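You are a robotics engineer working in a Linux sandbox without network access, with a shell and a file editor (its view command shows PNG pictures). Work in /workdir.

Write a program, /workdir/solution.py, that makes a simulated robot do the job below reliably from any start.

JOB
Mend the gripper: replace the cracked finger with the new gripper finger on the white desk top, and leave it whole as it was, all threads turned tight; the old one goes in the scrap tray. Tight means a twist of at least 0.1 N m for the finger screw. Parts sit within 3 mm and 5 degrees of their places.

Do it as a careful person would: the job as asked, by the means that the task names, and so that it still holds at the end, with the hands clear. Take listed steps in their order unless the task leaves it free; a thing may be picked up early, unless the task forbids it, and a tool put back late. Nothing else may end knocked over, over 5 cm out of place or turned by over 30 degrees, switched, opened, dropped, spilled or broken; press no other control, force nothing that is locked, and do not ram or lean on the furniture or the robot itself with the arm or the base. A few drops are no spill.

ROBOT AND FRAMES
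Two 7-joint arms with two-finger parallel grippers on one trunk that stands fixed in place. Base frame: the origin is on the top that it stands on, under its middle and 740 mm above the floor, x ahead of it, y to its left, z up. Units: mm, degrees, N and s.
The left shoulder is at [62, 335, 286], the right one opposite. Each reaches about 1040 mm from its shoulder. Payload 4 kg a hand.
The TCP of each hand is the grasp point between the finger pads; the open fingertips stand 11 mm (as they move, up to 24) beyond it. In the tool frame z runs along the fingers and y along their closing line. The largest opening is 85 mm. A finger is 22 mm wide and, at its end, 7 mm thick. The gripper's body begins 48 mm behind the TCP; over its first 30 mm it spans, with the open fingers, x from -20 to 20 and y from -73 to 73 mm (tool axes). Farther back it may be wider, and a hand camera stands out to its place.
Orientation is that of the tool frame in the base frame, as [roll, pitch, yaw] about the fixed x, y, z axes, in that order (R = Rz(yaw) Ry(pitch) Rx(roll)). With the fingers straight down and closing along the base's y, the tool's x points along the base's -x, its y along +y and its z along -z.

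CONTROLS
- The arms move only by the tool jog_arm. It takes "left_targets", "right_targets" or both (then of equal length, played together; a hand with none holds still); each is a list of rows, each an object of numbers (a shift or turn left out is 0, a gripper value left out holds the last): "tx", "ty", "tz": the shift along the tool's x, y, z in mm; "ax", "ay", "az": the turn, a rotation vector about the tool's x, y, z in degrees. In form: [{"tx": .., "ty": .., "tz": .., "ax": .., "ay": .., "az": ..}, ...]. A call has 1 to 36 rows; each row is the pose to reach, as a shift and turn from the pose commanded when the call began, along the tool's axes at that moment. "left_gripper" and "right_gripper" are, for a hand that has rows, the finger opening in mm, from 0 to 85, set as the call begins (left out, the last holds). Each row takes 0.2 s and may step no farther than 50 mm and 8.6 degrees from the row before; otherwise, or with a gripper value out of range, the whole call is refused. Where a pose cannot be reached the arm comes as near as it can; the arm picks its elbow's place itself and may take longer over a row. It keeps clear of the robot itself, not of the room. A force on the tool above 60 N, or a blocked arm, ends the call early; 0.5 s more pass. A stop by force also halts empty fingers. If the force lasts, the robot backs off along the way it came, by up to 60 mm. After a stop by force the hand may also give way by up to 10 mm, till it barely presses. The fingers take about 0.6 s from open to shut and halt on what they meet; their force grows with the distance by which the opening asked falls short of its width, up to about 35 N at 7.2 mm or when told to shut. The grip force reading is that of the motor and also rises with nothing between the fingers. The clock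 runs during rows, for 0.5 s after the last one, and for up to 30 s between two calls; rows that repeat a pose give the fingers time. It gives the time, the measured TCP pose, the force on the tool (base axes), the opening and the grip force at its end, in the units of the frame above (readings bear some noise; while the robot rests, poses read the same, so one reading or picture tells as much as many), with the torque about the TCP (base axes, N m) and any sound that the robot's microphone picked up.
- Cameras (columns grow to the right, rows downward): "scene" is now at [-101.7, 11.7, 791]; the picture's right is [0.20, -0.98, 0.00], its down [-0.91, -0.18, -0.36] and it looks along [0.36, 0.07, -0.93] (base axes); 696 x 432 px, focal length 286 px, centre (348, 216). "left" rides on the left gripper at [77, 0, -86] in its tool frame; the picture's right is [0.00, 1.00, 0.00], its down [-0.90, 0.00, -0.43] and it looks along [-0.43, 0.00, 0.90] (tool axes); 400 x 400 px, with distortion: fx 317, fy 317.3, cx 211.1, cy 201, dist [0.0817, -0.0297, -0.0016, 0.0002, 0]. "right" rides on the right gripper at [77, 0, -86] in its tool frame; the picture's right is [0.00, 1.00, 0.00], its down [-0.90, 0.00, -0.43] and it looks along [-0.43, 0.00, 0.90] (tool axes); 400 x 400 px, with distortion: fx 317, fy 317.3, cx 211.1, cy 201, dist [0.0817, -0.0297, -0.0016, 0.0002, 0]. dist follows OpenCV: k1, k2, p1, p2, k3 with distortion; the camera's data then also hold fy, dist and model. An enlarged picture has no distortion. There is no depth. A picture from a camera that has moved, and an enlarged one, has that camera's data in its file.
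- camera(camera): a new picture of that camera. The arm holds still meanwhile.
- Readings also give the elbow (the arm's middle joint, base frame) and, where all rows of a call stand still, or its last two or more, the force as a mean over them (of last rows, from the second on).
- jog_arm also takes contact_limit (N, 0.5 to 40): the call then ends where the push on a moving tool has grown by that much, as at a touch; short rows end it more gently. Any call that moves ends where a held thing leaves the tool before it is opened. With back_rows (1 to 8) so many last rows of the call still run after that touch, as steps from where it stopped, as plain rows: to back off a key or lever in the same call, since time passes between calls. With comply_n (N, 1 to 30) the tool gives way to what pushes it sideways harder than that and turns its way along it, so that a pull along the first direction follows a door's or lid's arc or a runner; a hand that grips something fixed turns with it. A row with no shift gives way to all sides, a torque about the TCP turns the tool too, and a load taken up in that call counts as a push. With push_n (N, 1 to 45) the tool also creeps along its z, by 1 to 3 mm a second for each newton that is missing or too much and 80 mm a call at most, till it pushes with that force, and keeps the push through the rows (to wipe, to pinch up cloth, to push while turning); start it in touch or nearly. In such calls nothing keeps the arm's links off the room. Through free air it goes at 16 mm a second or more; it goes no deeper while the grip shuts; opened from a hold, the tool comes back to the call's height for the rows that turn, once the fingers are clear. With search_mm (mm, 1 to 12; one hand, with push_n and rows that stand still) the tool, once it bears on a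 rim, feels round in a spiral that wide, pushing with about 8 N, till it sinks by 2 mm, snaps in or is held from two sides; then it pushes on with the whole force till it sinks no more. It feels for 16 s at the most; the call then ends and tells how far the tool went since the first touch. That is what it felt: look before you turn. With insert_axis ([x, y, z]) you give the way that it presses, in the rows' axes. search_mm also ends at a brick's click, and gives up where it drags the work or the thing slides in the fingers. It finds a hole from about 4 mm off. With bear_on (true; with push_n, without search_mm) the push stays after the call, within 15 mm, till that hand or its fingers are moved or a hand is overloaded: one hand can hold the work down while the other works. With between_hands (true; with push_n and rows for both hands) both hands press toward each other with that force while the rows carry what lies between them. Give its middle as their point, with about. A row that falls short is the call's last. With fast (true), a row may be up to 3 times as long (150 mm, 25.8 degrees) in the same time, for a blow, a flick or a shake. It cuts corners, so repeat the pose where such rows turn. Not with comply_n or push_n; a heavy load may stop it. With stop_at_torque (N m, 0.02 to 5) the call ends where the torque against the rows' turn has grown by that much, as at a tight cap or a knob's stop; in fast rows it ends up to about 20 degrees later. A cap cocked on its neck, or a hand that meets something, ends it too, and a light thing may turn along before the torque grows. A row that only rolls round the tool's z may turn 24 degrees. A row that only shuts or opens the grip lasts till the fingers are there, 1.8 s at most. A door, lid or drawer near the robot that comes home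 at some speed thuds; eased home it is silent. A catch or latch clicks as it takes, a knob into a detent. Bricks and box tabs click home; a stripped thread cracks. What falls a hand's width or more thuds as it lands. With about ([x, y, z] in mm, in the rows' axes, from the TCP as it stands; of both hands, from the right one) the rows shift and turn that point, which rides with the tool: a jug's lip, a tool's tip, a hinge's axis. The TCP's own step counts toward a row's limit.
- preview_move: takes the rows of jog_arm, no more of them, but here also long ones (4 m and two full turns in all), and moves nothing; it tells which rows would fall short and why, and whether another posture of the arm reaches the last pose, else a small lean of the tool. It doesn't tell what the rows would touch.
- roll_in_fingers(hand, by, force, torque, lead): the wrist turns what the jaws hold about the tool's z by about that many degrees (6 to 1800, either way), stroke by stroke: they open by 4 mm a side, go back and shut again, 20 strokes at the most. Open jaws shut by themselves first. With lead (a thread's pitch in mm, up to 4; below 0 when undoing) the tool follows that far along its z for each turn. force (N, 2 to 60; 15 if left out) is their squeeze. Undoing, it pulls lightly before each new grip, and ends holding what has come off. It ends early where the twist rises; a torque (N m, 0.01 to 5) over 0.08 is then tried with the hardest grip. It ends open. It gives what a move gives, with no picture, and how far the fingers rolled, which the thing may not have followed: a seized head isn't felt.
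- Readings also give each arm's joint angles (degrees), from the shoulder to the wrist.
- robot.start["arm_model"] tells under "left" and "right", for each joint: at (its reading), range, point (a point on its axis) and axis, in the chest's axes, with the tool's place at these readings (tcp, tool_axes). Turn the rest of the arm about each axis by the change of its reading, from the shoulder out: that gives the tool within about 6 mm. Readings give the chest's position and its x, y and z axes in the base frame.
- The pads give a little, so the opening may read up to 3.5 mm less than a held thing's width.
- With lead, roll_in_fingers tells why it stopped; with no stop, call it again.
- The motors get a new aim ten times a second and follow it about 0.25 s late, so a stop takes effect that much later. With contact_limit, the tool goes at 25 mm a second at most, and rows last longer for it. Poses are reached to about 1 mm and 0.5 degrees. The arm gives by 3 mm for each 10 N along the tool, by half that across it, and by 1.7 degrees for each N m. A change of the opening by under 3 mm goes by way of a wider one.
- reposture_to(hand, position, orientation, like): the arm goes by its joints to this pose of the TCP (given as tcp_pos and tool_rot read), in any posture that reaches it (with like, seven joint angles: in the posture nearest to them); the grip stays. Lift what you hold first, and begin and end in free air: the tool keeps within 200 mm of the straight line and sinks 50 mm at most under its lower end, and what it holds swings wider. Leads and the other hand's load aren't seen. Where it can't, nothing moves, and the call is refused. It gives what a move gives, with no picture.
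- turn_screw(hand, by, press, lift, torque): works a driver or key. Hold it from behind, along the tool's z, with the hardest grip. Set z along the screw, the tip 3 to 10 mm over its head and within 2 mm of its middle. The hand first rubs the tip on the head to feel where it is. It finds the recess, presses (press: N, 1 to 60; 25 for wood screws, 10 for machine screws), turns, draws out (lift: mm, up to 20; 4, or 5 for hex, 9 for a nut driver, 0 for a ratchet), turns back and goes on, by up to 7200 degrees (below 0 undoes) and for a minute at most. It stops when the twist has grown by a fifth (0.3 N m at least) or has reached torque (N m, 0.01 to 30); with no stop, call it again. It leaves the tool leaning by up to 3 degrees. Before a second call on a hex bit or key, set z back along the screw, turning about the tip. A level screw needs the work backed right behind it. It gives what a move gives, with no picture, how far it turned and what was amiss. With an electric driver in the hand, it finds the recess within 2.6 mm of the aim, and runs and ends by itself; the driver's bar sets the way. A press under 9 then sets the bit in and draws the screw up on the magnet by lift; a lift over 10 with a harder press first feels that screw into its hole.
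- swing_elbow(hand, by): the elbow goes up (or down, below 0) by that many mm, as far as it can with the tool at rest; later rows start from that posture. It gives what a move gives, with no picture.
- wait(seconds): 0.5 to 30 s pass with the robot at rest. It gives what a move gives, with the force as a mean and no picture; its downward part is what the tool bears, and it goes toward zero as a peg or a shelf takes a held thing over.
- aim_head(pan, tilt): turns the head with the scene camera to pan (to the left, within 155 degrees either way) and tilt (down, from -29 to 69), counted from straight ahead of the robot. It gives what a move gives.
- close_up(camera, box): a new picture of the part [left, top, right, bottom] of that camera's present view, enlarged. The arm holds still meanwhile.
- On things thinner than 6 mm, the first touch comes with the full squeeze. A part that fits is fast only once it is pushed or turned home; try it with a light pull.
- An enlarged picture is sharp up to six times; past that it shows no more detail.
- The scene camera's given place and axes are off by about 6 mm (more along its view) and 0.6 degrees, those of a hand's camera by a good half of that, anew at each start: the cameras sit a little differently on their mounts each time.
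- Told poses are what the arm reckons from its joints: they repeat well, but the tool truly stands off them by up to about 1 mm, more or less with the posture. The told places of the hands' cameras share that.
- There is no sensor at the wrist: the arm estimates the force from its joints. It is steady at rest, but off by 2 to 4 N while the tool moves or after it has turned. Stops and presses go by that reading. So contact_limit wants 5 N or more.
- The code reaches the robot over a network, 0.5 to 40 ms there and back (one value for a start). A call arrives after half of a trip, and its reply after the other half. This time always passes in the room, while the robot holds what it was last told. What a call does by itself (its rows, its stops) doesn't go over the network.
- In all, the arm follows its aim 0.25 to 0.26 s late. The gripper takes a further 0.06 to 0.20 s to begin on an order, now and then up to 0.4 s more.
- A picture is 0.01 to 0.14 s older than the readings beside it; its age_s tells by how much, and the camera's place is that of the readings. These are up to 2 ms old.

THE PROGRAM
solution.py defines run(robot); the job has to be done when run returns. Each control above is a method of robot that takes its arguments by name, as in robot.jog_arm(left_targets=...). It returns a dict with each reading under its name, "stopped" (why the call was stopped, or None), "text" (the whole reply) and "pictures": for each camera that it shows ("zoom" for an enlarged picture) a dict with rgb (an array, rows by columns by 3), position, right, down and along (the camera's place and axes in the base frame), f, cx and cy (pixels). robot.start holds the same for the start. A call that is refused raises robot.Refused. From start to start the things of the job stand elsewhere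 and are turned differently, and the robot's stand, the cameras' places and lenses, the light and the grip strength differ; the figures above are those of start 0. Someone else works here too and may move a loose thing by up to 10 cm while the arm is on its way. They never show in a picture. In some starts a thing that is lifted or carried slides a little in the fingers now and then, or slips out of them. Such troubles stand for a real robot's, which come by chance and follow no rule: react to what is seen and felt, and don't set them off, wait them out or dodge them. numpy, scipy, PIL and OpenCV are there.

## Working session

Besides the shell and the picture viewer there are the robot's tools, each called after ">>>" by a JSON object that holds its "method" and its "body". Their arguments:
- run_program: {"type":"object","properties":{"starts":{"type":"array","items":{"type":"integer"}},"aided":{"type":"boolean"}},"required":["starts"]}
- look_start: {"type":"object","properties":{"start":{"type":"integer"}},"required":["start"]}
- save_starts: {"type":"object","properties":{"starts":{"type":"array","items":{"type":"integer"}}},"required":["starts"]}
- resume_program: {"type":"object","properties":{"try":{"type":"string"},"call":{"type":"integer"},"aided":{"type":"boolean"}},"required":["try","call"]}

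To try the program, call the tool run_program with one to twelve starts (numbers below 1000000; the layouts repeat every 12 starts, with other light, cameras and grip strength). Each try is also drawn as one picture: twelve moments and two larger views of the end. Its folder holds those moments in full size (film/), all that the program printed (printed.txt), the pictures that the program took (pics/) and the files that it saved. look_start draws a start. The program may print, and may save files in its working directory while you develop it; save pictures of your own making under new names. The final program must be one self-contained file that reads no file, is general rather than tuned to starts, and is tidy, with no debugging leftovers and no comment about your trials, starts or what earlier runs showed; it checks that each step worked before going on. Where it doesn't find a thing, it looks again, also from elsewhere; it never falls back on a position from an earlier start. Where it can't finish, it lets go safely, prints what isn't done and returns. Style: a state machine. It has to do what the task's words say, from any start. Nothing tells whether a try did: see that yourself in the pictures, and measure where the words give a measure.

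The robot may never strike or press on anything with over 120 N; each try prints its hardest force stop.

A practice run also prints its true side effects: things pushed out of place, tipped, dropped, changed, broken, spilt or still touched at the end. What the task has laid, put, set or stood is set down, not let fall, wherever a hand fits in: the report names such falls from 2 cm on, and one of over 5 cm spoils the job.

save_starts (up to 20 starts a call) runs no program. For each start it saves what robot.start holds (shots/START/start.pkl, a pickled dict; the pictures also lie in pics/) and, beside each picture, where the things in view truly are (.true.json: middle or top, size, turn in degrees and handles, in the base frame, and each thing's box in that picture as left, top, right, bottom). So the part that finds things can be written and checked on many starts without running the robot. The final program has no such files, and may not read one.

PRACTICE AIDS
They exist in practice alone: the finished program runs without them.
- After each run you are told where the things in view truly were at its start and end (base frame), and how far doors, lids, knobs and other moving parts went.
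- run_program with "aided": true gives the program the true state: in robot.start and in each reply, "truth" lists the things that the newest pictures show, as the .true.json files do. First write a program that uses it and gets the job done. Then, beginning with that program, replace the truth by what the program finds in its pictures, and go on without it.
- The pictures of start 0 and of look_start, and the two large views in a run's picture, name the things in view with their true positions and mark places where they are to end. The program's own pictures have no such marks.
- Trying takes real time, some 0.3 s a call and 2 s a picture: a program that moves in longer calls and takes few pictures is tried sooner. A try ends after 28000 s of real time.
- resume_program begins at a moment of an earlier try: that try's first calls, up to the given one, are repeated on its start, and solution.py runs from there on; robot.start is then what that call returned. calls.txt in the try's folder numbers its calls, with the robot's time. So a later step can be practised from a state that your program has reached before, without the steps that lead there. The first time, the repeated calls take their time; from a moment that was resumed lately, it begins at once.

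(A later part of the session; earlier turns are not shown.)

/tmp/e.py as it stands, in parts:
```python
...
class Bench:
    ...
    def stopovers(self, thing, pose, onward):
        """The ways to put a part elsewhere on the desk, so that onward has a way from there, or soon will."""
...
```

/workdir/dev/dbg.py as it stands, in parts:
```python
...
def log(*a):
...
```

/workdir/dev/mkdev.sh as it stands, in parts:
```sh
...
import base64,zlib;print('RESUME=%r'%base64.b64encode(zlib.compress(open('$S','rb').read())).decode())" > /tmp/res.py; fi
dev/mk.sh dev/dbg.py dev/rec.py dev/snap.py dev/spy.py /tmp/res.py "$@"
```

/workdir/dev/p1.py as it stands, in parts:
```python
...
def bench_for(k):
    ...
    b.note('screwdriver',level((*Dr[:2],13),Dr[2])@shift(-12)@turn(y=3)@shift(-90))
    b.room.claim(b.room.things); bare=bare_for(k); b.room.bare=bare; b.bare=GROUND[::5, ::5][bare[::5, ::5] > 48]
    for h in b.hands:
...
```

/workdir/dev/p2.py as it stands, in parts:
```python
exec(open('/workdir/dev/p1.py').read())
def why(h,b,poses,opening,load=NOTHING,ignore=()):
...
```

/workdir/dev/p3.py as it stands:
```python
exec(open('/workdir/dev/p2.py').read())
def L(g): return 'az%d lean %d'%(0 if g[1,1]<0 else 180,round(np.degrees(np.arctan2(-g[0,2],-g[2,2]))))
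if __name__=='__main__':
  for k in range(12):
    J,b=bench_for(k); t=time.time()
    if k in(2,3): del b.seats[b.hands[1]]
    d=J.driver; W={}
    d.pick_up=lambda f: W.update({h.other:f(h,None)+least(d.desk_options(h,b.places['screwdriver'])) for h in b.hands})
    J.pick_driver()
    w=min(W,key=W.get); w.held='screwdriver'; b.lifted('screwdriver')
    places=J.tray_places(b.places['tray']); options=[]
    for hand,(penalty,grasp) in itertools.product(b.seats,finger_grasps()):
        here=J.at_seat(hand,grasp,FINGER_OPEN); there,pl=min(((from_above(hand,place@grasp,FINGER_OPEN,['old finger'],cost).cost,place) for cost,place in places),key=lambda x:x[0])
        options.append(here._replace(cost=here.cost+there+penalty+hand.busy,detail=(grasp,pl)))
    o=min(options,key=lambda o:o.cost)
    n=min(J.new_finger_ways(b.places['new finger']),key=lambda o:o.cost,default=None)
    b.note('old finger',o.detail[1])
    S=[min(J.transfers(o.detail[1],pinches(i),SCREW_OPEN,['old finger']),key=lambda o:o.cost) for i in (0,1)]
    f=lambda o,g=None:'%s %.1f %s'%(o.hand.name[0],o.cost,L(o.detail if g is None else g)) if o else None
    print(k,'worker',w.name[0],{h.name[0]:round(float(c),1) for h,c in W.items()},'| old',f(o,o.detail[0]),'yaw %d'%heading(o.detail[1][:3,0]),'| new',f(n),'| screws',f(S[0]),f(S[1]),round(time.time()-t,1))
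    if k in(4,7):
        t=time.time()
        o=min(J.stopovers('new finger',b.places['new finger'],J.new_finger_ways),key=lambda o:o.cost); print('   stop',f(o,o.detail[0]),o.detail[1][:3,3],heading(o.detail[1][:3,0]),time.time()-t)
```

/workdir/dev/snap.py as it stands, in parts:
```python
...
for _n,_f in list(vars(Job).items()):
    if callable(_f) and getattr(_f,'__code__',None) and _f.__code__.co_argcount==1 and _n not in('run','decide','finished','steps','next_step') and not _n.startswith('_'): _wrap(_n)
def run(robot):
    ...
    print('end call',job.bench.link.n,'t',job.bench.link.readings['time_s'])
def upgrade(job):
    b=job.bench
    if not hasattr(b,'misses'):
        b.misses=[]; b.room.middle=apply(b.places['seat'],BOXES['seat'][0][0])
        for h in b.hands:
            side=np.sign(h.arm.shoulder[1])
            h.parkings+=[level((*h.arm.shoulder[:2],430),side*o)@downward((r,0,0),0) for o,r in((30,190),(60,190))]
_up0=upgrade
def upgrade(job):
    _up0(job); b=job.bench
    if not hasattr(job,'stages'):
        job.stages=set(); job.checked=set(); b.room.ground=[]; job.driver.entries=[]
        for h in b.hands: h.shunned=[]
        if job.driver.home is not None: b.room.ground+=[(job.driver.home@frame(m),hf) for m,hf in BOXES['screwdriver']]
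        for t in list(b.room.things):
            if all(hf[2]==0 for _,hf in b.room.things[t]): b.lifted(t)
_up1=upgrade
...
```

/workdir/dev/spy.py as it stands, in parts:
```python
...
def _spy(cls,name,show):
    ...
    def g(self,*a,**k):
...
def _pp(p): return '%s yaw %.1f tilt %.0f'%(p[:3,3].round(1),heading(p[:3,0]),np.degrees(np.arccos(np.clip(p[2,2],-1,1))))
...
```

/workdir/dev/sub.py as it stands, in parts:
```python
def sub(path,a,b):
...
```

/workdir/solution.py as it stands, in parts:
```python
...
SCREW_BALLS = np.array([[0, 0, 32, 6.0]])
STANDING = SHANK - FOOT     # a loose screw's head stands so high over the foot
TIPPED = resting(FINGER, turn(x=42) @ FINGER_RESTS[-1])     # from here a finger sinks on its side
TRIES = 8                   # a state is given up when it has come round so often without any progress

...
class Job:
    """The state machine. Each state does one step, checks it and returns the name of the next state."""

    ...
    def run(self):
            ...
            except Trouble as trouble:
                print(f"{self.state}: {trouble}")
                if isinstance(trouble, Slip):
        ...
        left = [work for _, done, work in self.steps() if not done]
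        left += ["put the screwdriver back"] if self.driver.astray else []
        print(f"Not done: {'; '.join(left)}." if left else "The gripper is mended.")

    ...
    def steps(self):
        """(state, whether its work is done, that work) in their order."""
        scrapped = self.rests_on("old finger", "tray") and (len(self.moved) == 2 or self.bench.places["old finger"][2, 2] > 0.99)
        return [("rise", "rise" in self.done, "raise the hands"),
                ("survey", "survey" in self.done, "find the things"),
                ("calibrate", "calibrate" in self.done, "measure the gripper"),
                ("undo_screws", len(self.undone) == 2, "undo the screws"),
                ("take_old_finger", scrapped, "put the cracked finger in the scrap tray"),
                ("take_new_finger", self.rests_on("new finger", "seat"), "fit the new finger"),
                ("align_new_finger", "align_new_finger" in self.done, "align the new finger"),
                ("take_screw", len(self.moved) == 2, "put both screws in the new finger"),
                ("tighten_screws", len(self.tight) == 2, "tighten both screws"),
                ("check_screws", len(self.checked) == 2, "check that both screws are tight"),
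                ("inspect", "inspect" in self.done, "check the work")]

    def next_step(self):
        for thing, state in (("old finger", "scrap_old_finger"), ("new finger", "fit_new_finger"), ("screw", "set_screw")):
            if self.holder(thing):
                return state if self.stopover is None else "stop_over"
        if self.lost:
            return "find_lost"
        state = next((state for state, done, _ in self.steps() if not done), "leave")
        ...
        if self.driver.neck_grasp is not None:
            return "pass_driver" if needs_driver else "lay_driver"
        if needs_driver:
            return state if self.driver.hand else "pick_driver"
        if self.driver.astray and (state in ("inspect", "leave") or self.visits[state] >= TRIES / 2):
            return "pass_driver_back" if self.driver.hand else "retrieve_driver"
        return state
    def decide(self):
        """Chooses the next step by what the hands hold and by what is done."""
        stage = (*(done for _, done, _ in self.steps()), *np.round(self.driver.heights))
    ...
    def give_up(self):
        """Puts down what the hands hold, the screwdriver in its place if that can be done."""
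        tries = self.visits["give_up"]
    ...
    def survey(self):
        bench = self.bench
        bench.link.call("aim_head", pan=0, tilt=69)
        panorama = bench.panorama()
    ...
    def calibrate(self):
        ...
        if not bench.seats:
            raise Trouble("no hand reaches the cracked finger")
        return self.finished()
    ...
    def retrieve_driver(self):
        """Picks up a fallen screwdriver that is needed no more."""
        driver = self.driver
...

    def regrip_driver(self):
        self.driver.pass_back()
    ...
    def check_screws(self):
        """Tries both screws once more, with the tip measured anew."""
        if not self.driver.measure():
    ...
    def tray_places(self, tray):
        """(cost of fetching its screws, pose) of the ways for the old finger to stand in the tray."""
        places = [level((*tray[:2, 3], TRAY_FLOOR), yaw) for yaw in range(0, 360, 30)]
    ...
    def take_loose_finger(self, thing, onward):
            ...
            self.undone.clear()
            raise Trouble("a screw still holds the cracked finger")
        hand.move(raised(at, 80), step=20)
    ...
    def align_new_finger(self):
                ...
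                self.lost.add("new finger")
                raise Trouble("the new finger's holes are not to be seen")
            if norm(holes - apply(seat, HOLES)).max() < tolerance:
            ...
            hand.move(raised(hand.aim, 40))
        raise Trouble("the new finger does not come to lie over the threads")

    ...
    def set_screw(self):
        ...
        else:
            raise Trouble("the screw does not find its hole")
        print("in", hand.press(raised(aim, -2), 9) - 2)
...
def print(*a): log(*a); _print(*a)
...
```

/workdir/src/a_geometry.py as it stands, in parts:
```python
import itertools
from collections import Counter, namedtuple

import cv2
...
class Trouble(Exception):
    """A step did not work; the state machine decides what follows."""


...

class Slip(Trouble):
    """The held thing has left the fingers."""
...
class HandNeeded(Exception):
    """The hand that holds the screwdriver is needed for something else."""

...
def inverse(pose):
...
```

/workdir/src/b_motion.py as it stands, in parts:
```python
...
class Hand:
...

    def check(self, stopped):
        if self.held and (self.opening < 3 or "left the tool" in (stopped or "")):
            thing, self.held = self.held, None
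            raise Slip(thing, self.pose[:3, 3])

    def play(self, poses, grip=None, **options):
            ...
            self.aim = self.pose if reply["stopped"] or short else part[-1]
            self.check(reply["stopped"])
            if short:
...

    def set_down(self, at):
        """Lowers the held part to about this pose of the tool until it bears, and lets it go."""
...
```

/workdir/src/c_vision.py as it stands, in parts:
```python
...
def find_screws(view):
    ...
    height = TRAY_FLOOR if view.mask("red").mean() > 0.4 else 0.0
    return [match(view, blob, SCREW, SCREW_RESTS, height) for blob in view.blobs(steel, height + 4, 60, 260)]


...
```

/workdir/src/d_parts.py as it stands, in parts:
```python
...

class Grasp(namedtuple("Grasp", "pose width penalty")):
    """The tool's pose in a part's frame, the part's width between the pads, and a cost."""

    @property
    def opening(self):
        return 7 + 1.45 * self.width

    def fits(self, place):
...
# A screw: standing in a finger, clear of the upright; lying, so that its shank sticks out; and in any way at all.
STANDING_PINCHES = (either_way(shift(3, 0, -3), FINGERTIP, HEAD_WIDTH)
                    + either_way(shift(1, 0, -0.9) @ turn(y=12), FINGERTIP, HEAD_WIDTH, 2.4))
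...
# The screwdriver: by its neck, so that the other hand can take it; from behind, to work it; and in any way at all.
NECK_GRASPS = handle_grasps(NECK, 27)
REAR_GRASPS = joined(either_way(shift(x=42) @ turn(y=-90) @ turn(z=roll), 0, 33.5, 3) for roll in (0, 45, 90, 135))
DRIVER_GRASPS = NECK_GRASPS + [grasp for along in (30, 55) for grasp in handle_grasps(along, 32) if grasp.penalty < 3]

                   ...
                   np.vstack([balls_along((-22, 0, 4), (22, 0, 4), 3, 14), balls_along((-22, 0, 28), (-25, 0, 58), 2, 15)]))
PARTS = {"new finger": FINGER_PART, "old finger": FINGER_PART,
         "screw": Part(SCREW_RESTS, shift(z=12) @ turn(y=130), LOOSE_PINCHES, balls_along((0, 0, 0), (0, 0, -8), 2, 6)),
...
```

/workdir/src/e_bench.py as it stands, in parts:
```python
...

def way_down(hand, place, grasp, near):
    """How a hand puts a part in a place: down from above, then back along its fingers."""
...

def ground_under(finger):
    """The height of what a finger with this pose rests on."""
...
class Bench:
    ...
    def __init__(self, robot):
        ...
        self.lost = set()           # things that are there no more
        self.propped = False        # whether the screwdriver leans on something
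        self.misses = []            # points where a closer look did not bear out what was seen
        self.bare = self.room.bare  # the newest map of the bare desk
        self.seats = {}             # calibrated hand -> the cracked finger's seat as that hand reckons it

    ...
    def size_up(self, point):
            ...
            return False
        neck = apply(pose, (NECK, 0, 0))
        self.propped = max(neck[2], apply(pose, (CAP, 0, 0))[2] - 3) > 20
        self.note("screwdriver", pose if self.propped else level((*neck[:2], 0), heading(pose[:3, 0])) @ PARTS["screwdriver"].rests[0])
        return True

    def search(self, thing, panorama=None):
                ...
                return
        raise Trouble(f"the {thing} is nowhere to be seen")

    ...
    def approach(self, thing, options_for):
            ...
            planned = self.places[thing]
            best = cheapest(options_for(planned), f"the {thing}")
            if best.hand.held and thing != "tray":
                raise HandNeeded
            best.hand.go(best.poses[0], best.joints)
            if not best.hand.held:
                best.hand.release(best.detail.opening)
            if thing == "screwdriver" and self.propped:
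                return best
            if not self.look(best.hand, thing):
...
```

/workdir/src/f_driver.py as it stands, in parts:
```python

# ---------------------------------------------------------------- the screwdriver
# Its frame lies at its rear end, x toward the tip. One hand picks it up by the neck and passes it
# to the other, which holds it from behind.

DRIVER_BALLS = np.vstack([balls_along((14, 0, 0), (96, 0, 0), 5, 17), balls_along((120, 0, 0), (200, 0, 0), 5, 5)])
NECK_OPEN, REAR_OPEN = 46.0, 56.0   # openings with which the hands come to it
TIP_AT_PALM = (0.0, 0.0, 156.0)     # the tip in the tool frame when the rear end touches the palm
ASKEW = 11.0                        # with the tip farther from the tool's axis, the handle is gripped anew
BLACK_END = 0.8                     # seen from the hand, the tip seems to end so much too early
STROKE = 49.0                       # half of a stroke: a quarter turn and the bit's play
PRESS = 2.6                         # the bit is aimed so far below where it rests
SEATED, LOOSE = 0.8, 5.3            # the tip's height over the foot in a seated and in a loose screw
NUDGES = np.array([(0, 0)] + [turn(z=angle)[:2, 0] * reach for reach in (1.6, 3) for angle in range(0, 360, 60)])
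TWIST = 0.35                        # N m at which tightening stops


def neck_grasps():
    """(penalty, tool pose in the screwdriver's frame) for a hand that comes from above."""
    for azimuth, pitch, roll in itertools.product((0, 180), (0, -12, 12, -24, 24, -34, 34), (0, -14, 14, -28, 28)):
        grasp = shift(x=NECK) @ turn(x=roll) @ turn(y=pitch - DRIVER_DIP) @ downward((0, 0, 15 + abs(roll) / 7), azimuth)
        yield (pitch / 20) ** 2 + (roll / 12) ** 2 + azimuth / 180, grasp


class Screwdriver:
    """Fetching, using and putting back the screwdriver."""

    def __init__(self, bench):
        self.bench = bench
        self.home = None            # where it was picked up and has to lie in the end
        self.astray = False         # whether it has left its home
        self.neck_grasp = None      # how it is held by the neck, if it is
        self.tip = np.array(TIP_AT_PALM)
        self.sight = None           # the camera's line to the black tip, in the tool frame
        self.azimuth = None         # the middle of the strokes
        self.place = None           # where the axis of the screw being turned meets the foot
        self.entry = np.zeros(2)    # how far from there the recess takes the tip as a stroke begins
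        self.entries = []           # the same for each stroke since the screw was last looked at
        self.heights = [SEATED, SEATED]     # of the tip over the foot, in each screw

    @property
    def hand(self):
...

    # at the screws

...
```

```bash
cd /workdir && cp -r src dev/src_mid && python3 - <<'EOF'
import sys; sys.path.insert(0,'dev')
from sub import sub
sub('src/a_geometry.py','''    """A step did not work; the state machine decides what follows."""
''','''    """A step did not work; the state machine decides what follows."""
''')
sub('src/a_geometry.py','''class Slip(Trouble):''','''class Missing(Trouble):
    """A thing has been looked for everywhere in vain."""


class Slip(Trouble):''')
sub('src/b_motion.py','''    def check(self, stopped):
        if self.held and (self.opening < 3 or "left the tool" in (stopped or "")):
            thing, self.held = self.held, None
            raise Slip(thing, self.pose[:3, 3])
''','''    def check_loads(self):
        for hand in (self, self.other):
            if hand.held and hand.opening < 3:
                thing, hand.held = hand.held, None
                raise Slip(thing, hand.pose[:3, 3])
''')
s=open('src/b_motion.py').read().replace('self.check(reply["stopped"])','self.check_loads()'); open('src/b_motion.py','w').write(s)
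sub('src/b_motion.py','''    def set_down(self, at):''','''    def lift(self):
        self.move(raised(self.aim, 16), step=8)
        self.move(raised(self.aim, 64), step=22)

    def set_down(self, at):''')
sub('src/c_vision.py','''    return [match(view, blob, SCREW, SCREW_RESTS, height) for blob in view.blobs(steel, height + 4, 60, 260)]
''','''    found = [match(view, blob, SCREW, SCREW_RESTS, height) for blob in view.blobs(steel, height + 4, 60, 260)]
    return [(score, pose if pose[2, 2] > 0 else frame(pose[:3, 3], SCREW_RESTS[1][:3, :3])) for score, pose in found]
''')
f='src/e_bench.py'
sub(f,'''        self.propped = False        # whether the screwdriver leans on something
''','')
sub(f,'''def way_down(''','''def with_free_hand(options, purpose):
    best = cheapest(options, purpose)
    if best.hand.held:
        raise HandNeeded
    return best


def way_down(''')
sub(f,'''def ground_under(''','''def is_propped(thing, pose):
    """Whether it is the screwdriver and leans on something."""
    return thing == "screwdriver" and apply(pose, [(CAP, 0, -3), (NECK, 0, 0)])[:, 2].max() > 20


def ground_under(''')
sub(f,'''        neck = apply(pose, (NECK, 0, 0))
        self.propped = max(neck[2], apply(pose, (CAP, 0, 0))[2] - 3) > 20
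        self.note("screwdriver", pose if self.propped else level((*neck[:2], 0), heading(pose[:3, 0])) @ PARTS["screwdriver"].rests[0])
''','''        lying = level(apply(pose, (NECK, 0, 0)) * (1, 1, 0), heading(pose[:3, 0])) @ PARTS["screwdriver"].rests[0]
        self.note("screwdriver", pose if is_propped("screwdriver", pose) else lying)
''')
sub(f,'raise Trouble(f"the {thing} is nowhere to be seen")','raise Missing(f"the {thing} is nowhere to be seen")')
sub(f,'''            best = cheapest(options_for(planned), f"the {thing}")
            if best.hand.held and thing != "tray":
                raise HandNeeded
''','''            best = (cheapest if thing == "tray" else with_free_hand)(options_for(planned), f"the {thing}")
''')
sub(f,'''            if thing == "screwdriver" and self.propped:
                return best''','''            if is_propped(thing, planned):
                return best''')
sub(f,'''        if thing == "screwdriver" and self.propped:
            self.mislay(thing)''','''        if is_propped(thing, seen):
            self.mislay(thing)''')

f='src/f_driver.py'
s=open(f).read()
a=s.index('    # at the screws')
head='''
# ---------------------------------------------------------------- the screwdriver
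# One hand picks it up by the neck and passes it to the other, which holds it from behind.

TIP_AT_PALM = (0.0, 0.0, 156.0)     # the tip in the tool frame when the rear end touches the palm
ASKEW = 11.0                        # with the tip farther from the tool's axis, the handle is gripped anew
BLACK_END = 0.8                     # seen from the hand, the tip seems to end so much too early
STROKE = 49.0                       # half of a stroke: a quarter turn and the bit's play
PRESS = 2.6                         # the bit is aimed so far below where it rests
SEATED, LOOSE = 0.8, 5.3            # the tip's height over the foot in a seated and in a loose screw
NUDGES = np.array([(0, 0)] + [turn(z=angle)[:2, 0] * reach for reach in (1.6, 3) for angle in range(0, 360, 60)])
TWIST = 0.35                        # N m at which tightening stops


class Screwdriver:
    """Fetching, using and putting back the screwdriver."""

    def __init__(self, bench):
        self.bench = bench
        self.home = None            # where it was first picked up and has to lie in the end
        self.tip = np.array(TIP_AT_PALM)
        self.sight = None           # the camera's line to the black tip, in the tool frame
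        self.azimuth = None         # the middle of the strokes
        self.place = None           # where the axis of the screw being turned meets the foot
        self.entry = np.zeros(2)    # how far from there the recess takes the tip as a stroke begins
        self.entries = []           # the same for each stroke since the screw was last looked at
        self.heights = [SEATED, SEATED]     # of the tip over the foot, in each screw

    @property
    def hand(self):
        return self.bench.holder("screwdriver")

    @property
    def from_behind(self):
        return self.hand.grasp.pose[0, 2] > 0.9

    @property
    def astray(self):
        """Whether it has yet to be put back."""
        if self.home is None or self.hand or "screwdriver" in self.bench.lost:
            return self.home is not None
        offset, spin = difference(*(pose @ shift(x=DRIVER_LENGTH / 2) for pose in (self.home, self.bench.places["screwdriver"])))
        return norm(offset) > 30 or norm(spin) > 18

    @property
    def bit(self):
        """The frame at the tip, z along the shaft, in the tool frame.

        Along the pads the handle may both slide and tip; each is taken to account for half."""
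        return frame(self.tip) @ turn(*np.degrees(np.cross((0, 0, 1), unit(self.tip * (0.5, 1, 1)))))

    @property
    def rear_grasp(self):
        return Grasp(shift(x=DRIVER_LENGTH) @ turn(y=90) @ inverse(self.bit), HANDLE_WIDTH, 0.0)

    def upright(self, point, azimuth):
        """The tool pose that holds the screwdriver plumb with its tip at the point."""
        return downward(point, azimuth) @ inverse(self.bit)

    # from the desk to the working hand and back

    def work_options(self, hand):
        seat = self.bench.seats[hand]
        outward, load = heading(seat[:3, 0]), load_of("screwdriver", self.rear_grasp)
        for aside in range(-140, 141, 20):
            azimuth = outward + aside
            poses = [self.upright(apply(seat, (9, 0, 90)), outward + np.clip(aside, -100, 100))]
            poses += [self.upright(apply(seat, hole + (0, 0, rise)), azimuth + swing)
                      for hole, rise in zip(HOLES, (30, 0)) for swing in (-STROKE, STROKE)]
            yield option(hand, poses, abs(aside) / 200, azimuth, opening=HANDLE_WIDTH, load=load, near=["seat"])

    def way_home(self, hand, grasp):
        return dearer(way_down(hand, self.home, grasp, ["screwdriver"]), grasp.penalty)

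    def ways_home(self, hand):
        return [self.way_home(hand, grasp) for grasp in NECK_GRASPS]

    def meeting(self, picker, grasp):
        """Where the two hands can both hold it, as low and as near to the middle of the work as may be."""
        worker, room, behind = picker.other, self.bench.room, self.rear_grasp
        spots = [((max(look_up(room.remote, (x, y)) + 40, 0) / 45) ** 2 + abs(y) / 150 + z / 70, (x, y, z))
                 for x in range(200, 500, 50) for y in (-80, 0, 80) for z in (260, 320, 380, 440)]
        toward = heading(picker.arm.shoulder - worker.arm.shoulder)
        load, best = load_of("screwdriver", grasp), (np.inf,)
        for remoteness, spot in sorted(spots):
            if remoteness + 1.5 > best[0]:
                break
            for aside, dip, roll in itertools.product((-30, 0, 30), (25, 40, 55), (-25, 0, 25)):
                pose = level(spot, toward + aside) @ turn(y=dip) @ turn(x=roll) @ shift(x=-60)
                at = pose @ grasp.pose
                neck = option(picker, [at @ shift(z=-70), at], remoteness, opening=grasp.opening, load=load)
                for quarter in range(4 if neck.cost < best[0] else 0):
                    at = pose @ turn(x=90 * quarter) @ behind.pose
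                    rear = option(worker, [at @ shift(z=-90), at], opening=behind.opening, load=NOTHING)
                    if neck.cost + rear.cost < best[0]:
                        others = picker.body(neck.joints, grasp.opening, NOTHING)
                        if worker.clearance(rear.joints, worker.tool_balls(behind.opening, NOTHING), others).min() > 3:
                            best = (neck.cost + rear.cost, neck, rear)
        if not np.isfinite(best[0]):
            raise Trouble("the hands cannot meet to pass the screwdriver")
        return best[1:]

    def pick_up(self, by_neck, from_behind):
        """Lifts it. The two functions give the cost of what follows each kind of grasp, for a hand and a grasp."""
        def onward(pose):
            for grasps, sequel in ((NECK_GRASPS, by_neck), (REAR_GRASPS, from_behind)):
                for pick in self.bench.picks("screwdriver", pose, grasps):
                    yield dearer(pick, sequel(pick.hand, pick.detail))

        hand = self.bench.fetch("screwdriver", onward)
        self.tip = np.array(TIP_AT_PALM)
        if self.home is None:
            self.home = self.bench.places["screwdriver"]
        hand.lift()

    def pass_on(self):
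        """From the hand at its neck to the other one, which takes it from behind."""
        picker, worker = self.hand, self.hand.other
        self.tip = np.array(TIP_AT_PALM)
        neck, rear = self.meeting(picker, picker.grasp)
        picker.go(neck.poses[1], neck.joints[1:])
        worker.release(self.rear_grasp.opening)
        worker.travel(rear.poses[0], rear.joints[0])
        worker.move(rear.poses[1] @ shift(z=-60))
        if worker.press(rear.poses[1] @ shift(z=-10), 9) > 4:
            worker.move(rear.poses[0])
            raise Trouble("the screwdriver's handle does not enter the jaws")
        worker.touch(rear.poses[1] @ shift(z=12), 6, 1.5)
        worker.take("screwdriver", self.rear_grasp)
        picker.release()
        picker.move(neck.poses[0])

    def pass_back(self):
        worker, picker = self.hand, self.hand.other
        grasp = cheapest(self.ways_home(picker), "the screwdriver's place").detail
        neck, rear = self.meeting(picker, grasp)
        worker.go(rear.poses[1], rear.joints[1:])
        picker.release(grasp.opening)
        picker.travel(neck.poses[0], neck.joints[0])
        picker.move(neck.poses[1] @ shift(z=-40))
        if picker.press(neck.poses[1], 9) > 5:
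            picker.move(neck.poses[0])
            raise Trouble("the screwdriver's neck does not enter the jaws")
        picker.take("screwdriver", grasp)
        worker.release()
        worker.move(rear.poses[0])

    def lay_down(self):
        hand = self.hand
        self.bench.put(hand, self.home, ["screwdriver"])
        if not self.bench.look(hand, "screwdriver"):
            self.bench.mislay("screwdriver")

'''
open(f,'w').write(head+s[a:])
f='src/d_parts.py'
sub(f,'0, 33.5, 3) for roll','0, HANDLE_WIDTH, 3) for roll')
sub(f,'''NECK_GRASPS = handle_grasps(NECK, 27)''','''NECK_WIDTH, HANDLE_WIDTH = 27.0, 33.5
NECK_GRASPS = handle_grasps(NECK, NECK_WIDTH)''')
sub(f,'handle_grasps(along, 32)','handle_grasps(along, HANDLE_WIDTH)')
sub(f,'''STANDING_PINCHES = (''','''STANDING = SHANK - FOOT         # a loose screw's head stands so high over the foot
SCREW_PLACES = [frame(hole + (0, 0, STANDING)) for hole in HOLES]
STANDING_PINCHES = (''')
EOF
cat > src/g_job.py <<'EOF'

# ---------------------------------------------------------------- the job

TRIES = 8                   # a state is given up when it has come round so often without any progress
CLEAR = 0.2                 # the least clearness at which a hole or a screw's head counts as seen
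BOTH = frozenset({0, 1})    # the outer and the inner screw


def foot_views(hand, finger):
    """Poses from which a hand sees both holes of a standing finger."""
    return [option(hand, [above], hand.busy + distance(hand.pose, above) / 100 + lean / 12, load=NOTHING)
            for azimuth in (-100, -50, 0, 50, 100) for lean in (0, 12)
            for above in [finger @ turn(y=lean) @ downward((9, 0, 112), azimuth)]]


class Job:
    """The state machine. Each state does one step, checks it and returns the name of the next state."""

    def __init__(self, robot):
        self.bench = Bench(robot)
        self.driver = Screwdriver(self.bench)
        self.state = "decide"
        self.visits = Counter()
        self.stages = set()             # how far the work has been at any time
        self.done = {"count_screws"}    # the states whose work is done
        self.undone, self.left = set(), set(BOTH)                       # screws of the old finger
        self.filled, self.tight, self.checked = set(), set(), set()     # screws of the new one

    def run(self):
        while self.state != "done":
            self.visits[self.state] += 1
            try:
                self.state = getattr(self, self.state)()
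            except HandNeeded:
                self.state = "pass_driver_back"
            except Trouble as trouble:
                self.state = self.react(trouble)
        left = [work for _, done, work in self.steps() if not done]
        left += ["put the screwdriver back"] if self.driver.astray else []
        print(f"Not done: {'; '.join(left)}." if left else "The gripper is mended.")

    def steps(self):
        """(state, whether its work is done, that work) in their order."""
        bench, done = self.bench, self.done
        scrapped = bench.support("old finger") == "tray" and (not self.left or bench.places["old finger"][2, 2] > 0.99)
        return [("rise", "rise" in done, "raise the hands"),
                ("survey", "survey" in done, "find the things"),
                ("calibrate", "calibrate" in done, "measure the gripper"),
                ("undo_screws", self.undone == BOTH, "undo the screws"),
                ("take_old_finger", scrapped, "put the cracked finger in the scrap tray"),
                ("take_new_finger", bench.support("new finger") == "seat", "fit the new finger"),
                ("align_new_finger", "align_new_finger" in done, "align the new finger"),
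                ("count_screws", "count_screws" in done, "see which screws are in"),
                ("take_screw" if self.left else "take_loose_screw", self.filled == BOTH, "put both screws in the new finger"),
                ("tighten_screws", self.tight == BOTH, "tighten both screws"),
                ("check_screws", self.checked == BOTH, "check that both screws are tight"),
                ("inspect", "inspect" in done, "check the work")]

    def next_step(self):
        bench, driver = self.bench, self.driver
        if any(hand.held and hand.stopover is not None for hand in bench.hands):
            return "stop_over"
        for thing, state in (("old finger", "scrap_old_finger"), ("new finger", "fit_new_finger"), ("screw", "set_screw")):
            if bench.holder(thing):
                return state
        if bench.lost - {"screw"}:
            return "find_lost"
        state = next((state for state, done, _ in self.steps() if not done), "leave")
        needs_driver = state in ("undo_screws", "tighten_screws", "check_screws")
        if driver.hand and not driver.from_behind:
            return "pass_driver" if needs_driver else "lay_driver"
        if needs_driver:
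            return state if driver.hand else "pick_driver"
        if driver.astray and (state in ("inspect", "leave") or self.visits[state] >= TRIES / 2):
            return "pass_driver_back" if driver.hand else "retrieve_driver"
        return state

    def decide(self):
        """Chooses the next step by what the hands hold and by what is done."""
        stage = (*(done for _, done, _ in self.steps()), len(self.filled), *np.round(self.driver.heights))
        if stage not in self.stages and not self.visits["give_up"]:
            self.stages.add(stage)
            self.visits.clear()
        state = "give_up" if self.visits["give_up"] else self.next_step()
        state = state if self.visits[state] < TRIES else "give_up"
        return state if self.visits[state] < TRIES else "done"

    def finished(self):
        self.done.add(self.state)
        return "decide"

    # when something has gone wrong

    def react(self, trouble):
        print(f"{self.state}: {trouble}")
        if isinstance(trouble, Slip):
            self.bench.mislay(trouble.thing, trouble.where)
        if isinstance(trouble, Missing):
            self.visits[self.state] += TRIES // 3
        return "decide" if self.state == "recover" else "recover"

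    def recover(self):
        for hand in sorted(self.bench.hands, key=lambda hand: hand.busy):
            hand.back_off()
        return "decide"

    def find_lost(self):
        self.bench.search(min(self.bench.lost - {"screw"}))
        return "decide"

    def stop_over(self):
        hand = next(hand for hand in self.bench.hands if hand.held and hand.stopover is not None)
        self.bench.put(hand, hand.stopover, [hand.held])
        return "decide"

    def give_up(self):
        """Puts down what the hands hold, the screwdriver in its place if that can be done."""
        for hand in sorted(self.bench.hands, key=lambda hand: hand.held == "screwdriver"):
            if hand.held == "screwdriver" and self.visits["give_up"] < TRIES / 2:
                return "pass_driver_back" if self.driver.from_behind else "lay_driver"
            if hand.held:
                self.bench.put_aside(hand)
        return self.leave()

    # getting to know the bench

    def rise(self):
        hands = self.bench.hands
        for hand in hands:
            hand.move(raised(hand.aim, max(0, hand.home[2, 3] - hand.aim[2, 3])))
        for hand in sorted(hands, key=lambda hand: -abs(hand.pose[1, 3])):
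            hand.travel(hand.home, hand.plan([hand.home])[1][0])
        return self.finished()

    def survey(self):
        bench = self.bench
        bench.link.call("aim_head", pan=0, tilt=69)
        panorama = bench.panorama()
        for eye in bench.eyes.values():
            eye.wide()
        for thing in ("seat", "tray", "new finger", "screwdriver"):
            if thing not in bench.places:
                bench.search(thing, panorama)
        bench.room.claim(bench.room.things)
        return self.finished()

    def calibrate(self):
        bench = self.bench
        for hand in sorted(bench.hands, key=lambda hand: norm(bench.places["screwdriver"][:3, 3] - hand.arm.shoulder)):
            if hand not in bench.seats and (not bench.seats or self.visits["calibrate"] < TRIES / 2):
                bench.calibrate(hand)
        if not bench.seats:
            raise Trouble("no hand reaches the cracked finger")
        return self.finished()

    # the screwdriver

    def efforts(self):
        """For each hand, the cost of working the screwdriver with it while the other one does the rest."""
        bench, driver = self.bench, self.driver
        chores = [] if self.undone == BOTH else [
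            list(self.new_finger_ways(bench.places["new finger"])),
            [way for _, place in self.tray_places(bench.places["tray"]) for way in self.screw_ways(place, 1)]]
        efforts = dict.fromkeys(bench.hands, np.inf)
        for hand in bench.seats:
            missed = any(least(way for way in ways if way.hand is not hand) > least(ways) + BUSY for ways in chores)
            way_back = 0.0 if driver.home is None else least(driver.ways_home(hand.other))
            efforts[hand] = least(driver.work_options(hand)) + BUSY * missed + way_back
        return efforts

    def pick_driver(self):
        efforts = self.efforts()
        self.driver.pick_up(lambda hand, _: efforts[hand.other], lambda hand, _: efforts[hand])
        return "decide"

    def retrieve_driver(self):
        """Picks up a fallen screwdriver that is needed no more."""
        driver = self.driver
        driver.pick_up(lambda hand, grasp: driver.way_home(hand, grasp).cost,
                       lambda hand, _: BUSY + least(driver.ways_home(hand.other)))
        return "decide"

    def pass_driver(self):
        self.driver.pass_on()
        return "decide"

    def pass_driver_back(self):
        self.driver.pass_back()
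        return "lay_driver"

    def regrip_driver(self):
        self.driver.pass_back()
        return "pass_driver"

    def lay_driver(self):
        driver = self.driver
        if not np.isfinite(driver.way_home(driver.hand, driver.hand.grasp).cost):
            driver.pass_on()
            driver.pass_back()
        driver.lay_down()
        return "decide"

    def undo_screws(self):
        if not self.driver.measure():
            return "regrip_driver"
        for index in sorted(BOTH - self.undone):
            self.driver.undo(index)
            self.undone.add(index)
        return "decide"

    def tighten_screws(self):
        if not self.driver.measure():
            return "regrip_driver"
        for index, until in ((1, LOOSE - 2), (0, -np.inf), (1, -np.inf)):
            if index not in self.tight and self.driver.heights[index] > until and self.driver.run_in(index, until):
                self.tight.add(index)
        return "decide"

    def check_screws(self):
        """Tries both screws once more, with the tip measured anew."""
        if not self.driver.measure():
            return "regrip_driver"
        for index in sorted(BOTH - self.checked):
            self.driver.run_in(index, -np.inf)
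            self.checked.add(index)
        return "decide"

    # the fingers

    def way_to_seat(self, hand, thing, grasp):
        """How a hand puts the new finger on its seat, or a screw in the next hole, the inner one first."""
        place = SCREW_PLACES[max(BOTH - self.filled, default=1)] if thing == "screw" else np.eye(4)
        return way_down(hand, self.bench.seats[hand] @ place, grasp, ["seat"])

    def transfers(self, thing, pose, grasps, near=None):
        """The ways to take up a part that also serve to put it in its place on the gripper."""
        for pick in self.bench.picks(thing, pose, grasps, near):
            if pick.hand in self.bench.seats:
                there = self.way_to_seat(pick.hand, thing, pick.detail)
                yield dearer(pick, there.cost + np.nan_to_num(np.abs(there.joints[0] - pick.joints[-1]).max()) / 70)

    def new_finger_ways(self, pose):
        return self.transfers("new finger", pose, UPRIGHT_GRASPS)

    def screw_ways(self, finger, index):
        return self.transfers("screw", finger @ SCREW_PLACES[index], STANDING_PINCHES, ["old finger"])

    def tray_places(self, tray):
        """(cost of fetching its screws, pose) of the ways for the old finger to stand in the tray."""
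        places = [level((*tray[:2, 3], TRAY_FLOOR), yaw) for yaw in range(0, 360, 30)]
        return [(least(self.screw_ways(place, 1)), place) for place in places]

    def sight_foot(self, views, finger, rise, width, leeway):
        """Looks at a finger's two holes or screws from one of the views; returns their places and which are clear."""
        best, middles = with_free_hand(views, "a place to look at the finger from"), HOLES + (0, 0, rise)
        best.hand.go(best.poses[0], best.joints)
        view = self.bench.view(best.hand, apply(finger, middles.mean(0)), 24 + leeway)
        places, clearness = find_circles(view, finger, middles, width, leeway)
        return places, {index for index in BOTH if clearness[index] > CLEAR}

    def take_old_finger(self):
        bench = self.bench
        places, mounted = self.tray_places(bench.places["tray"]), bench.support("old finger") == "seat"
        sequels = {}

        def onward(pose):
            for pick in bench.picks("old finger", pose, UPRIGHT_GRASPS, ["seat"] if mounted else None):
                hand, grasp = pick.hand, pick.detail
                if (hand, id(grasp)) not in sequels:
                    sequels[hand, id(grasp)] = min(cost + way_down(hand, place, grasp, ["old finger"]).cost for cost, place in places)
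                if hand in bench.seats or not mounted:
                    yield dearer(pick, sequels[hand, id(grasp)])

        hand = bench.fetch("old finger", onward)
        at = hand.aim
        if mounted and hand.press(raised(at, 14), 12) > 4:
            hand.move(at, step=3)
            hand.release()
            self.undone.clear()
            raise Trouble("a screw still holds the cracked finger")
        hand.lift()
        return "decide"

    def scrap_old_finger(self):
        bench, hand = self.bench, self.bench.holder("old finger")

        def options(tray):
            for (cost, place), aside in itertools.product(self.tray_places(tray), (-115, 115)):
                at = place @ hand.grasp.pose
                poses = [at @ shift(35, aside, -240), raised(at, 140), at, at @ shift(z=-LOOK_BACK)]
                yield option(hand, poses, cost + distance(hand.pose, poses[0]) / 200, place, load=NOTHING, near=["old finger"])

        best = bench.approach("tray", options)
        place = level((*bench.places["tray"][:2, 3], TRAY_FLOOR), heading(best.detail[:3, 0]))
        for height in (140, 80):
            hand.move(raised(place @ hand.grasp.pose, height))
        bench.put(hand, place, ["old finger"])
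        return "decide"

    def take_new_finger(self):
        self.bench.fetch("new finger", self.new_finger_ways).lift()
        return "decide"

    def fit_new_finger(self):
        hand = self.bench.holder("new finger")
        self.bench.put(hand, self.bench.seats[hand], ["seat"])
        return "decide"

    def align_new_finger(self):
        """Shifts the new finger until its holes lie over the threads."""
        bench = self.bench
        looks = {hand: least(foot_views(hand, seat)) for hand, seat in bench.seats.items()}
        best = with_free_hand([dearer(self.way_to_seat(hand, "new finger", grasp), grasp.penalty + looks[hand])
                               for hand in bench.seats for grasp in UPRIGHT_GRASPS], "the new finger")
        hand, grasp, seat, finger = best.hand, best.detail, bench.seats[best.hand], bench.places["new finger"]
        for tolerance in (0.6, 0.6, 0.7, 0.7, 0.8, 0.8):
            holes, seen = self.sight_foot(foot_views(hand, seat), finger, 0, HOLE_WIDTH, 5)
            if seen != BOTH:
                bench.mislay("new finger")
                raise Trouble("the new finger's holes are not to be seen")
            if norm(holes - apply(seat, HOLES)).max() < tolerance:
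                return self.finished()
            finger = level(holes.mean(0), heading(holes[0] - holes[1])) @ frame(-HOLES.mean(0))
            hand.travel(raised(finger @ grasp.pose, 40), best.joints[0])
            hand.move(finger @ grasp.pose @ shift(z=-28), grasp.opening)
            hand.move(finger @ grasp.pose, step=14)
            hand.take("new finger", grasp)
            seated, finger = seat @ inverse(finger) @ hand.pose, seat
            hand.move(raised(seated, 2))
            hand.press(raised(seated, -1.5), 10)
            hand.release()
            bench.note("new finger", seat)
            hand.move(raised(hand.aim, 40))
        raise Trouble("the new finger does not come to lie over the threads")

    # the screws

    def take_screw(self):
        """Pinches a screw out of the old finger, if one is still there."""
        bench, index = self.bench, max(self.left)
        best = bench.approach("old finger", lambda pose: self.screw_ways(pose, index))
        hand, grasp, finger = best.hand, best.detail, bench.places["old finger"]
        heads, self.left = self.sight_foot(foot_views(hand, finger), finger, STANDING + HEAD_RIM, HEAD_WIDTH, 6)
        if index in self.left:
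            at = level(heads[index] - (0, 0, HEAD_RIM), heading(finger[:3, 0])) @ grasp.pose
            hand.travel(raised(at, 80), best.joints[2])
            hand.move(raised(at, 16))
            hand.move(at, step=6)
            hand.take("screw", grasp)
            hand.grasp = grasp._replace(pose=grasp.pose @ shift(x=difference(at, hand.pose)[0][0]))
            self.left.remove(index)
            hand.lift()
        return "decide"

    def take_loose_screw(self):
        """Picks up a screw that has fallen; if there is none, the old finger gets another look."""
        bench = self.bench
        try:
            if "screw" not in bench.places or "screw" in bench.lost:
                bench.search("screw")
            bench.fetch("screw", lambda pose: self.transfers("screw", pose, CORNER_PINCHES)).lift()
        except Missing:
            bench.mislay("screw")
            self.left = set(BOTH)
            self.done.discard("count_screws")
            raise
        return "decide"

    def set_screw(self):
        hand = self.bench.holder("screw")
        there = cheapest([self.way_to_seat(hand, "screw", hand.grasp)], "the new finger")
        self.done.discard("count_screws")
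        hand.go(there.poses[0], there.joints)
        at = there.poses[1]
        hand.move(raised(at, 14), step=25)
        for across, along in ((0, 0), (0, 0.9), (0, -0.9), (0.8, 0), (-0.8, 0), (0, 1.8), (0, -1.8), (0, 2.7), (0, -2.7)):
            aim = at @ shift(along, across)
            hand.move(raised(aim, FOOT + 2.5))
            if hand.press(raised(aim, FOOT - 3), 9) < 1.4:
                break
        else:
            raise Trouble("the screw does not find its hole")
        hand.press(raised(aim, -2), 9)
        hand.move(hand.pose)
        hand.release()
        self.bench.mislay("screw")
        hand.move(raised(aim, 90))
        return "decide"

    def count_screws(self):
        seats = self.bench.seats
        hand = with_free_hand([view for hand in seats for view in foot_views(hand, seats[hand])], "the new finger").hand
        self.filled = self.sight_foot(foot_views(hand, seats[hand]), seats[hand], STANDING + HEAD_RIM, HEAD_WIDTH, 2)[1]
        self.driver.heights = [LOOSE, LOOSE]
        return self.finished()

    # the end

    def inspect(self):
        self.bench.search("old finger")
        return self.finished()

    def leave(self):
        for hand in self.bench.hands:
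            hand.park(hand.other.body())
        return "done"


def run(robot):
    Job(robot).run()
EOF
cat dev/sub.py; dev/mk.sh && python3 -c "
import solution" && python3 -m pyflakes solution.py 2>/dev/null | head
```

```text
def sub(path,a,b):
    path='/workdir/src/'+path if '/' not in path else path
    s=open(path).read(); assert s.count(a)==1,(path,a,s.count(a)); open(path,'w').write(s.replace(a,b))
```

```bash
cd /workdir && python3 - <<'EOF'
import sys; sys.path.insert(0,'dev')
from sub import sub
sub('a_geometry.py','''import itertools
from collections import Counter, namedtuple
''','''import functools
import itertools
from collections import Counter, namedtuple
''')
sub('d_parts.py','''class Grasp(namedtuple("Grasp", "pose width penalty")):
    """The tool's pose in a part's frame, the part's width between the pads, and a cost."""

    @property
    def opening(self):
        return 7 + 1.45 * self.width
''','''class Grasp:
    """The tool's pose in a part's frame, the part's width between the pads, and a cost."""

    def __init__(self, pose, width, penalty=0.0):
        self.pose, self.width, self.penalty = pose, width, penalty
        self.opening = 7 + 1.45 * width         # with which the hand comes and goes
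''')
sub('f_driver.py','HANDLE_WIDTH, 0.0)','HANDLE_WIDTH)')
f='g_job.py'
sub(f,'''        sequels = {}

        def onward(pose):
            for pick in bench.picks("old finger", pose, UPRIGHT_GRASPS, ["seat"] if mounted else None):
                hand, grasp = pick.hand, pick.detail
                if (hand, id(grasp)) not in sequels:
                    sequels[hand, id(grasp)] = min(cost + way_down(hand, place, grasp, ["old finger"]).cost for cost, place in places)
                if hand in bench.seats or not mounted:
                    yield dearer(pick, sequels[hand, id(grasp)])
''','''
        @functools.lru_cache(None)
        def sequel(hand, grasp):
            return min(cost + way_down(hand, place, grasp, ["old finger"]).cost for cost, place in places)

        def onward(pose):
            picks = bench.picks("old finger", pose, UPRIGHT_GRASPS, ["seat"] if mounted else None)
            return [dearer(pick, sequel(pick.hand, pick.detail)) for pick in picks if pick.hand in bench.seats or not mounted]
''')
sub(f,'''grasp._replace(pose=grasp.pose @ shift(x=difference(at, hand.pose)[0][0]))''','''Grasp(grasp.pose @ shift(x=difference(at, hand.pose)[0][0]), grasp.width)''')
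sub(f,'''            self.bench.mislay(trouble.thing, trouble.where)
''','''            self.bench.mislay(trouble.thing, trouble.where)
            if trouble.thing == "screw":
                self.left = set(BOTH)
''')
s=open('dev/snap.py').read()
s=s[:s.index('def upgrade(job):')]+'''def upgrade(job):
    b=job.bench; r=b.room
    if hasattr(job,'filled'): return
    if not hasattr(r,'remote'):
        r.remote=np.full(GROUND.shape[:2],1e4); r.bare=np.zeros(GROUND.shape[:2])
        keep={k:v for k,v in r.things.items() if k!='old finger' or ground_under(b.places[k])!=74}; r.things={k:v for k,v in keep.items() if k in('seat','tray')}; r.things['g']=r.ground[:3]; r.claim(r.things); r.things=keep
        for t in keep: r.claim([t],15)
        for p in np.array(b.bare,float): r.bare=np.maximum(r.bare,48-norm(GROUND-p))
        b.bare=r.bare
    b.lost=set(job.lost); job.filled=set(job.moved); job.left=set(BOTH); job.done.add('count_screws'); job.stages=set()
    d=job.driver
    for h in b.hands:
        h.stopover=None; h.grasp=None; h.__dict__.pop('load',None)
        if h.held=='screwdriver': h.grasp=d.rear_grasp if d.neck_grasp is None else Grasp(d.neck_grasp,27)
        elif h.held: h.grasp=Grasp(job.grasp,22.5)
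'''
s=s.replace("'steps','next_step')","'steps','next_step','efforts')")
open('dev/snap.py','w').write(s)
s=open('dev/spy.py').read()
s+='''_fc=find_circles
def find_circles(view,pose,middles,*a):
    r=_fc(view,pose,middles,*a); log('CIRC',(apply(inverse(pose),r[0])-middles)[:,:2].round(2).tolist(),r[1]); return r
def _gi(g):
    for n in 'UPRIGHT_GRASPS FALLEN_GRASPS STANDING_PINCHES CORNER_PINCHES LOOSE_PINCHES REAR_GRASPS DRIVER_GRASPS'.split():
        for i,x in enumerate(globals()[n]):
            if np.allclose(x.pose,g.pose): return '%s[%d]'%(n,i)
_spy(Bench,'fetch',lambda s,h,t,o: print('GOT',t,h.name,_gi(h.grasp),'op',h.opening,'at',_pp(s.places[t]),'stopover',h.stopover is not None and _pp(h.stopover)))
_fd=fit_driver
def fit_driver(views):
    r=_fd(views); print('FIT %.2f'%r[0],r[1][:3,3],r[1][:3,0]); return r
'''
open('dev/spy.py','w').write(s)
s=open('dev/p1.py').read()
s=s.replace("b.room.bare=bare; b.bare=GROUND[::5, ::5][bare[::5, ::5] > 48]","b.room.bare=b.bare=bare; b.note('old finger',b.places['seat'])")
open('dev/p1.py','w').write(s)
open('dev/p3.py','w').write('''exec(open('/workdir/dev/p2.py').read())
def L(g): g=g.pose; return 'az%d lean %d'%(0 if g[1,1]<0 else 180,round(np.degrees(np.arctan2(-g[0,2],-g[2,2]))))
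class Got(Exception): pass
def grab(b,f):
    def fetch(thing,onward): raise Got(thing,onward)
    b.fetch=fetch
    try: f()
    except Got as g: return g.args[1]
    finally: del b.fetch
best=lambda os:min(os,key=lambda o:o.cost,default=None)
f=lambda o:'%s %.1f %s'%(o.hand.name[0],o.cost,L(o.detail)) if o else None
def row(k):
    J,b=bench_for(k); t=time.time(); d=J.driver
    if k in(2,3) and 0: del b.seats[b.hands[1]]
    p=best(grab(b,J.pick_driver)(b.places['screwdriver'])); w=p.hand.other
    w.held='screwdriver'; w.grasp=d.rear_grasp; b.room.things.pop('screwdriver'); d.home=b.places['screwdriver']
    o=best(grab(b,J.take_old_finger)(b.places['seat']))
    place=min(J.tray_places(b.places['tray']),key=lambda c:c[0]+way_down(o.hand,c[1],o.detail,['old finger']).cost)[1]
    b.note('old finger',place)
    n=best(J.new_finger_ways(b.places['new finger']))
    st=''
    if n is None or not np.isfinite(n.cost):
        s=best(b.stopovers('new finger',b.places['new finger'],J.new_finger_ways)); st='stop '+f(s)
    b.room.things.pop('new finger'); b.note('new finger',b.places['seat'])
    S=[]
    for i in (1,0): S.append(best(J.screw_ways(place,i))); J.filled.add(i)
    J.filled=set()
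    return (k,'pick',f(p),'| old',f(o),'yaw %d'%heading(place[:3,0]),'| new',f(n),st,'| screws',f(S[0]),f(S[1]),'| looks',[round(least(foot_views(h,b.places['seat'])),1) for h in b.hands],round(least(foot_views(S[0].hand,place)),1),
      'corner',[round(least(J.way_to_seat(h,'screw',g) for g in CORNER_PINCHES),1) for h in b.hands],round(time.time()-t,1))
if __name__=='__main__':
    from multiprocessing import Pool
    for r in Pool(4).imap(row,range(12)): print(*r)
''')
EOF
nproc; OMP_NUM_THREADS=1 python3 dev/p3.py
```

```text
2
0 pick l 2.4 az0 lean -15 | old l 6.9 az180 lean 0 yaw 29 | new l 2.6 az180 lean 0  | screws l 7.9 az180 lean 0 l 3.9 az180 lean 0 | looks [np.float64(4.9), np.float64(13.8)] 6.8 corner [np.float64(inf), np.float64(inf)] 3.9
1 pick r 3.3 az0 lean 9 | old r 5.0 az0 lean 0 yaw -30 | new r 1.1 az180 lean 0  | screws r 6.8 az0 lean 0 r 3.9 az0 lean 0 | looks [np.float64(13.4), np.float64(4.3)] 6.6 corner [np.float64(0.4), np.float64(inf)] 4.2
2 pick l 3.4 az0 lean -3 | old l 4.3 az0 lean 0 yaw -149 | new l 3.6 az0 lean 0  | screws l 6.8 az0 lean 0 l 3.9 az0 lean 0 | looks [np.float64(7.1), np.float64(inf)] 5.3 corner [np.float64(inf), np.float64(inf)] 5.0
3 pick l 10.5 az0 lean 23 | old l 4.8 az0 lean 0 yaw -149 | new l 1.2 az0 lean 0  | screws l 7.0 az0 lean 0 l 3.5 az0 lean 0 | looks [np.float64(7.1), np.float64(inf)] 5.4 corner [np.float64(inf), np.float64(inf)] 4.8
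4 pick l 0.9 az0 lean -3 | old l 6.0 az0 lean 15 yaw -59 | new l inf az180 lean 45 stop l 11.4 az180 lean 45 | screws l 5.5 az0 lean 12 l 4.6 az0 lean 0 | looks [np.float64(6.2), np.float64(12.6)] 4.8 corner [np.float64(inf), np.float64(inf)] 14.8
5 pick r 4.4 az0 lean 9 | old r 4.8 az180 lean 0 yaw -30 | new r 1.9 az180 lean -15  | screws r 6.8 az0 lean 0 r 3.7 az0 lean 0 | looks [np.float64(13.4), np.float64(4.3)] 6.3 corner [np.float64(0.4), np.float64(inf)] 4.8
6 pick l 2.2 az0 lean 9 | old l 5.3 az0 lean 15 yaw -59 | new l 2.7 az0 lean 0  | screws l 5.0 az0 lean 12 l 2.2 az0 lean 0 | looks [np.float64(6.2), np.float64(12.6)] 4.3 corner [np.float64(inf), np.float64(inf)] 5.6
7 pick l 4.2 az0 lean -3 | old l 7.4 az0 lean 15 yaw -30 | new l inf az0 lean 45 stop l 10.4 az0 lean 45 | screws l 6.4 az0 lean 12 l 7.0 az0 lean 12 | looks [np.float64(6.0), np.float64(12.8)] 5.2 corner [np.float64(inf), np.float64(inf)] 10.3
8 pick r 2.1 az0 lean 9 | old r 4.3 az0 lean 0 yaw 119 | new r 0.7 az0 lean 0  | screws r 6.7 az0 lean 0 r 2.3 az0 lean 0 | looks [np.float64(11.2), np.float64(5.9)] 4.1 corner [np.float64(0.1), np.float64(inf)] 7.1
9 pick r 2.4 az0 lean 21 | old r 4.8 az180 lean 0 yaw -59 | new r 1.9 az180 lean -15  | screws r 6.8 az0 lean 0 r 3.6 az180 lean 0 | looks [np.float64(13.4), np.float64(4.3)] 6.1 corner [np.float64(0.4), np.float64(inf)] 5.1
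10 pick l 2.4 az0 lean -15 | old l 7.2 az180 lean 0 yaw 0 | new l 2.3 az180 lean -15  | screws l 8.2 az180 lean 0 l 4.0 az180 lean 0 | looks [np.float64(4.9), np.float64(13.8)] 7.1 corner [np.float64(inf), np.float64(inf)] 3.3
11 pick l 2.3 az180 lean -27 | old l 6.8 az180 lean 0 yaw 29 | new l 3.3 az180 lean -15  | screws l 7.9 az180 lean 0 l 5.1 az180 lean 0 | looks [np.float64(4.9), np.float64(13.8)] 6.7 corner [np.float64(inf), np.float64(inf)] 2.9
```

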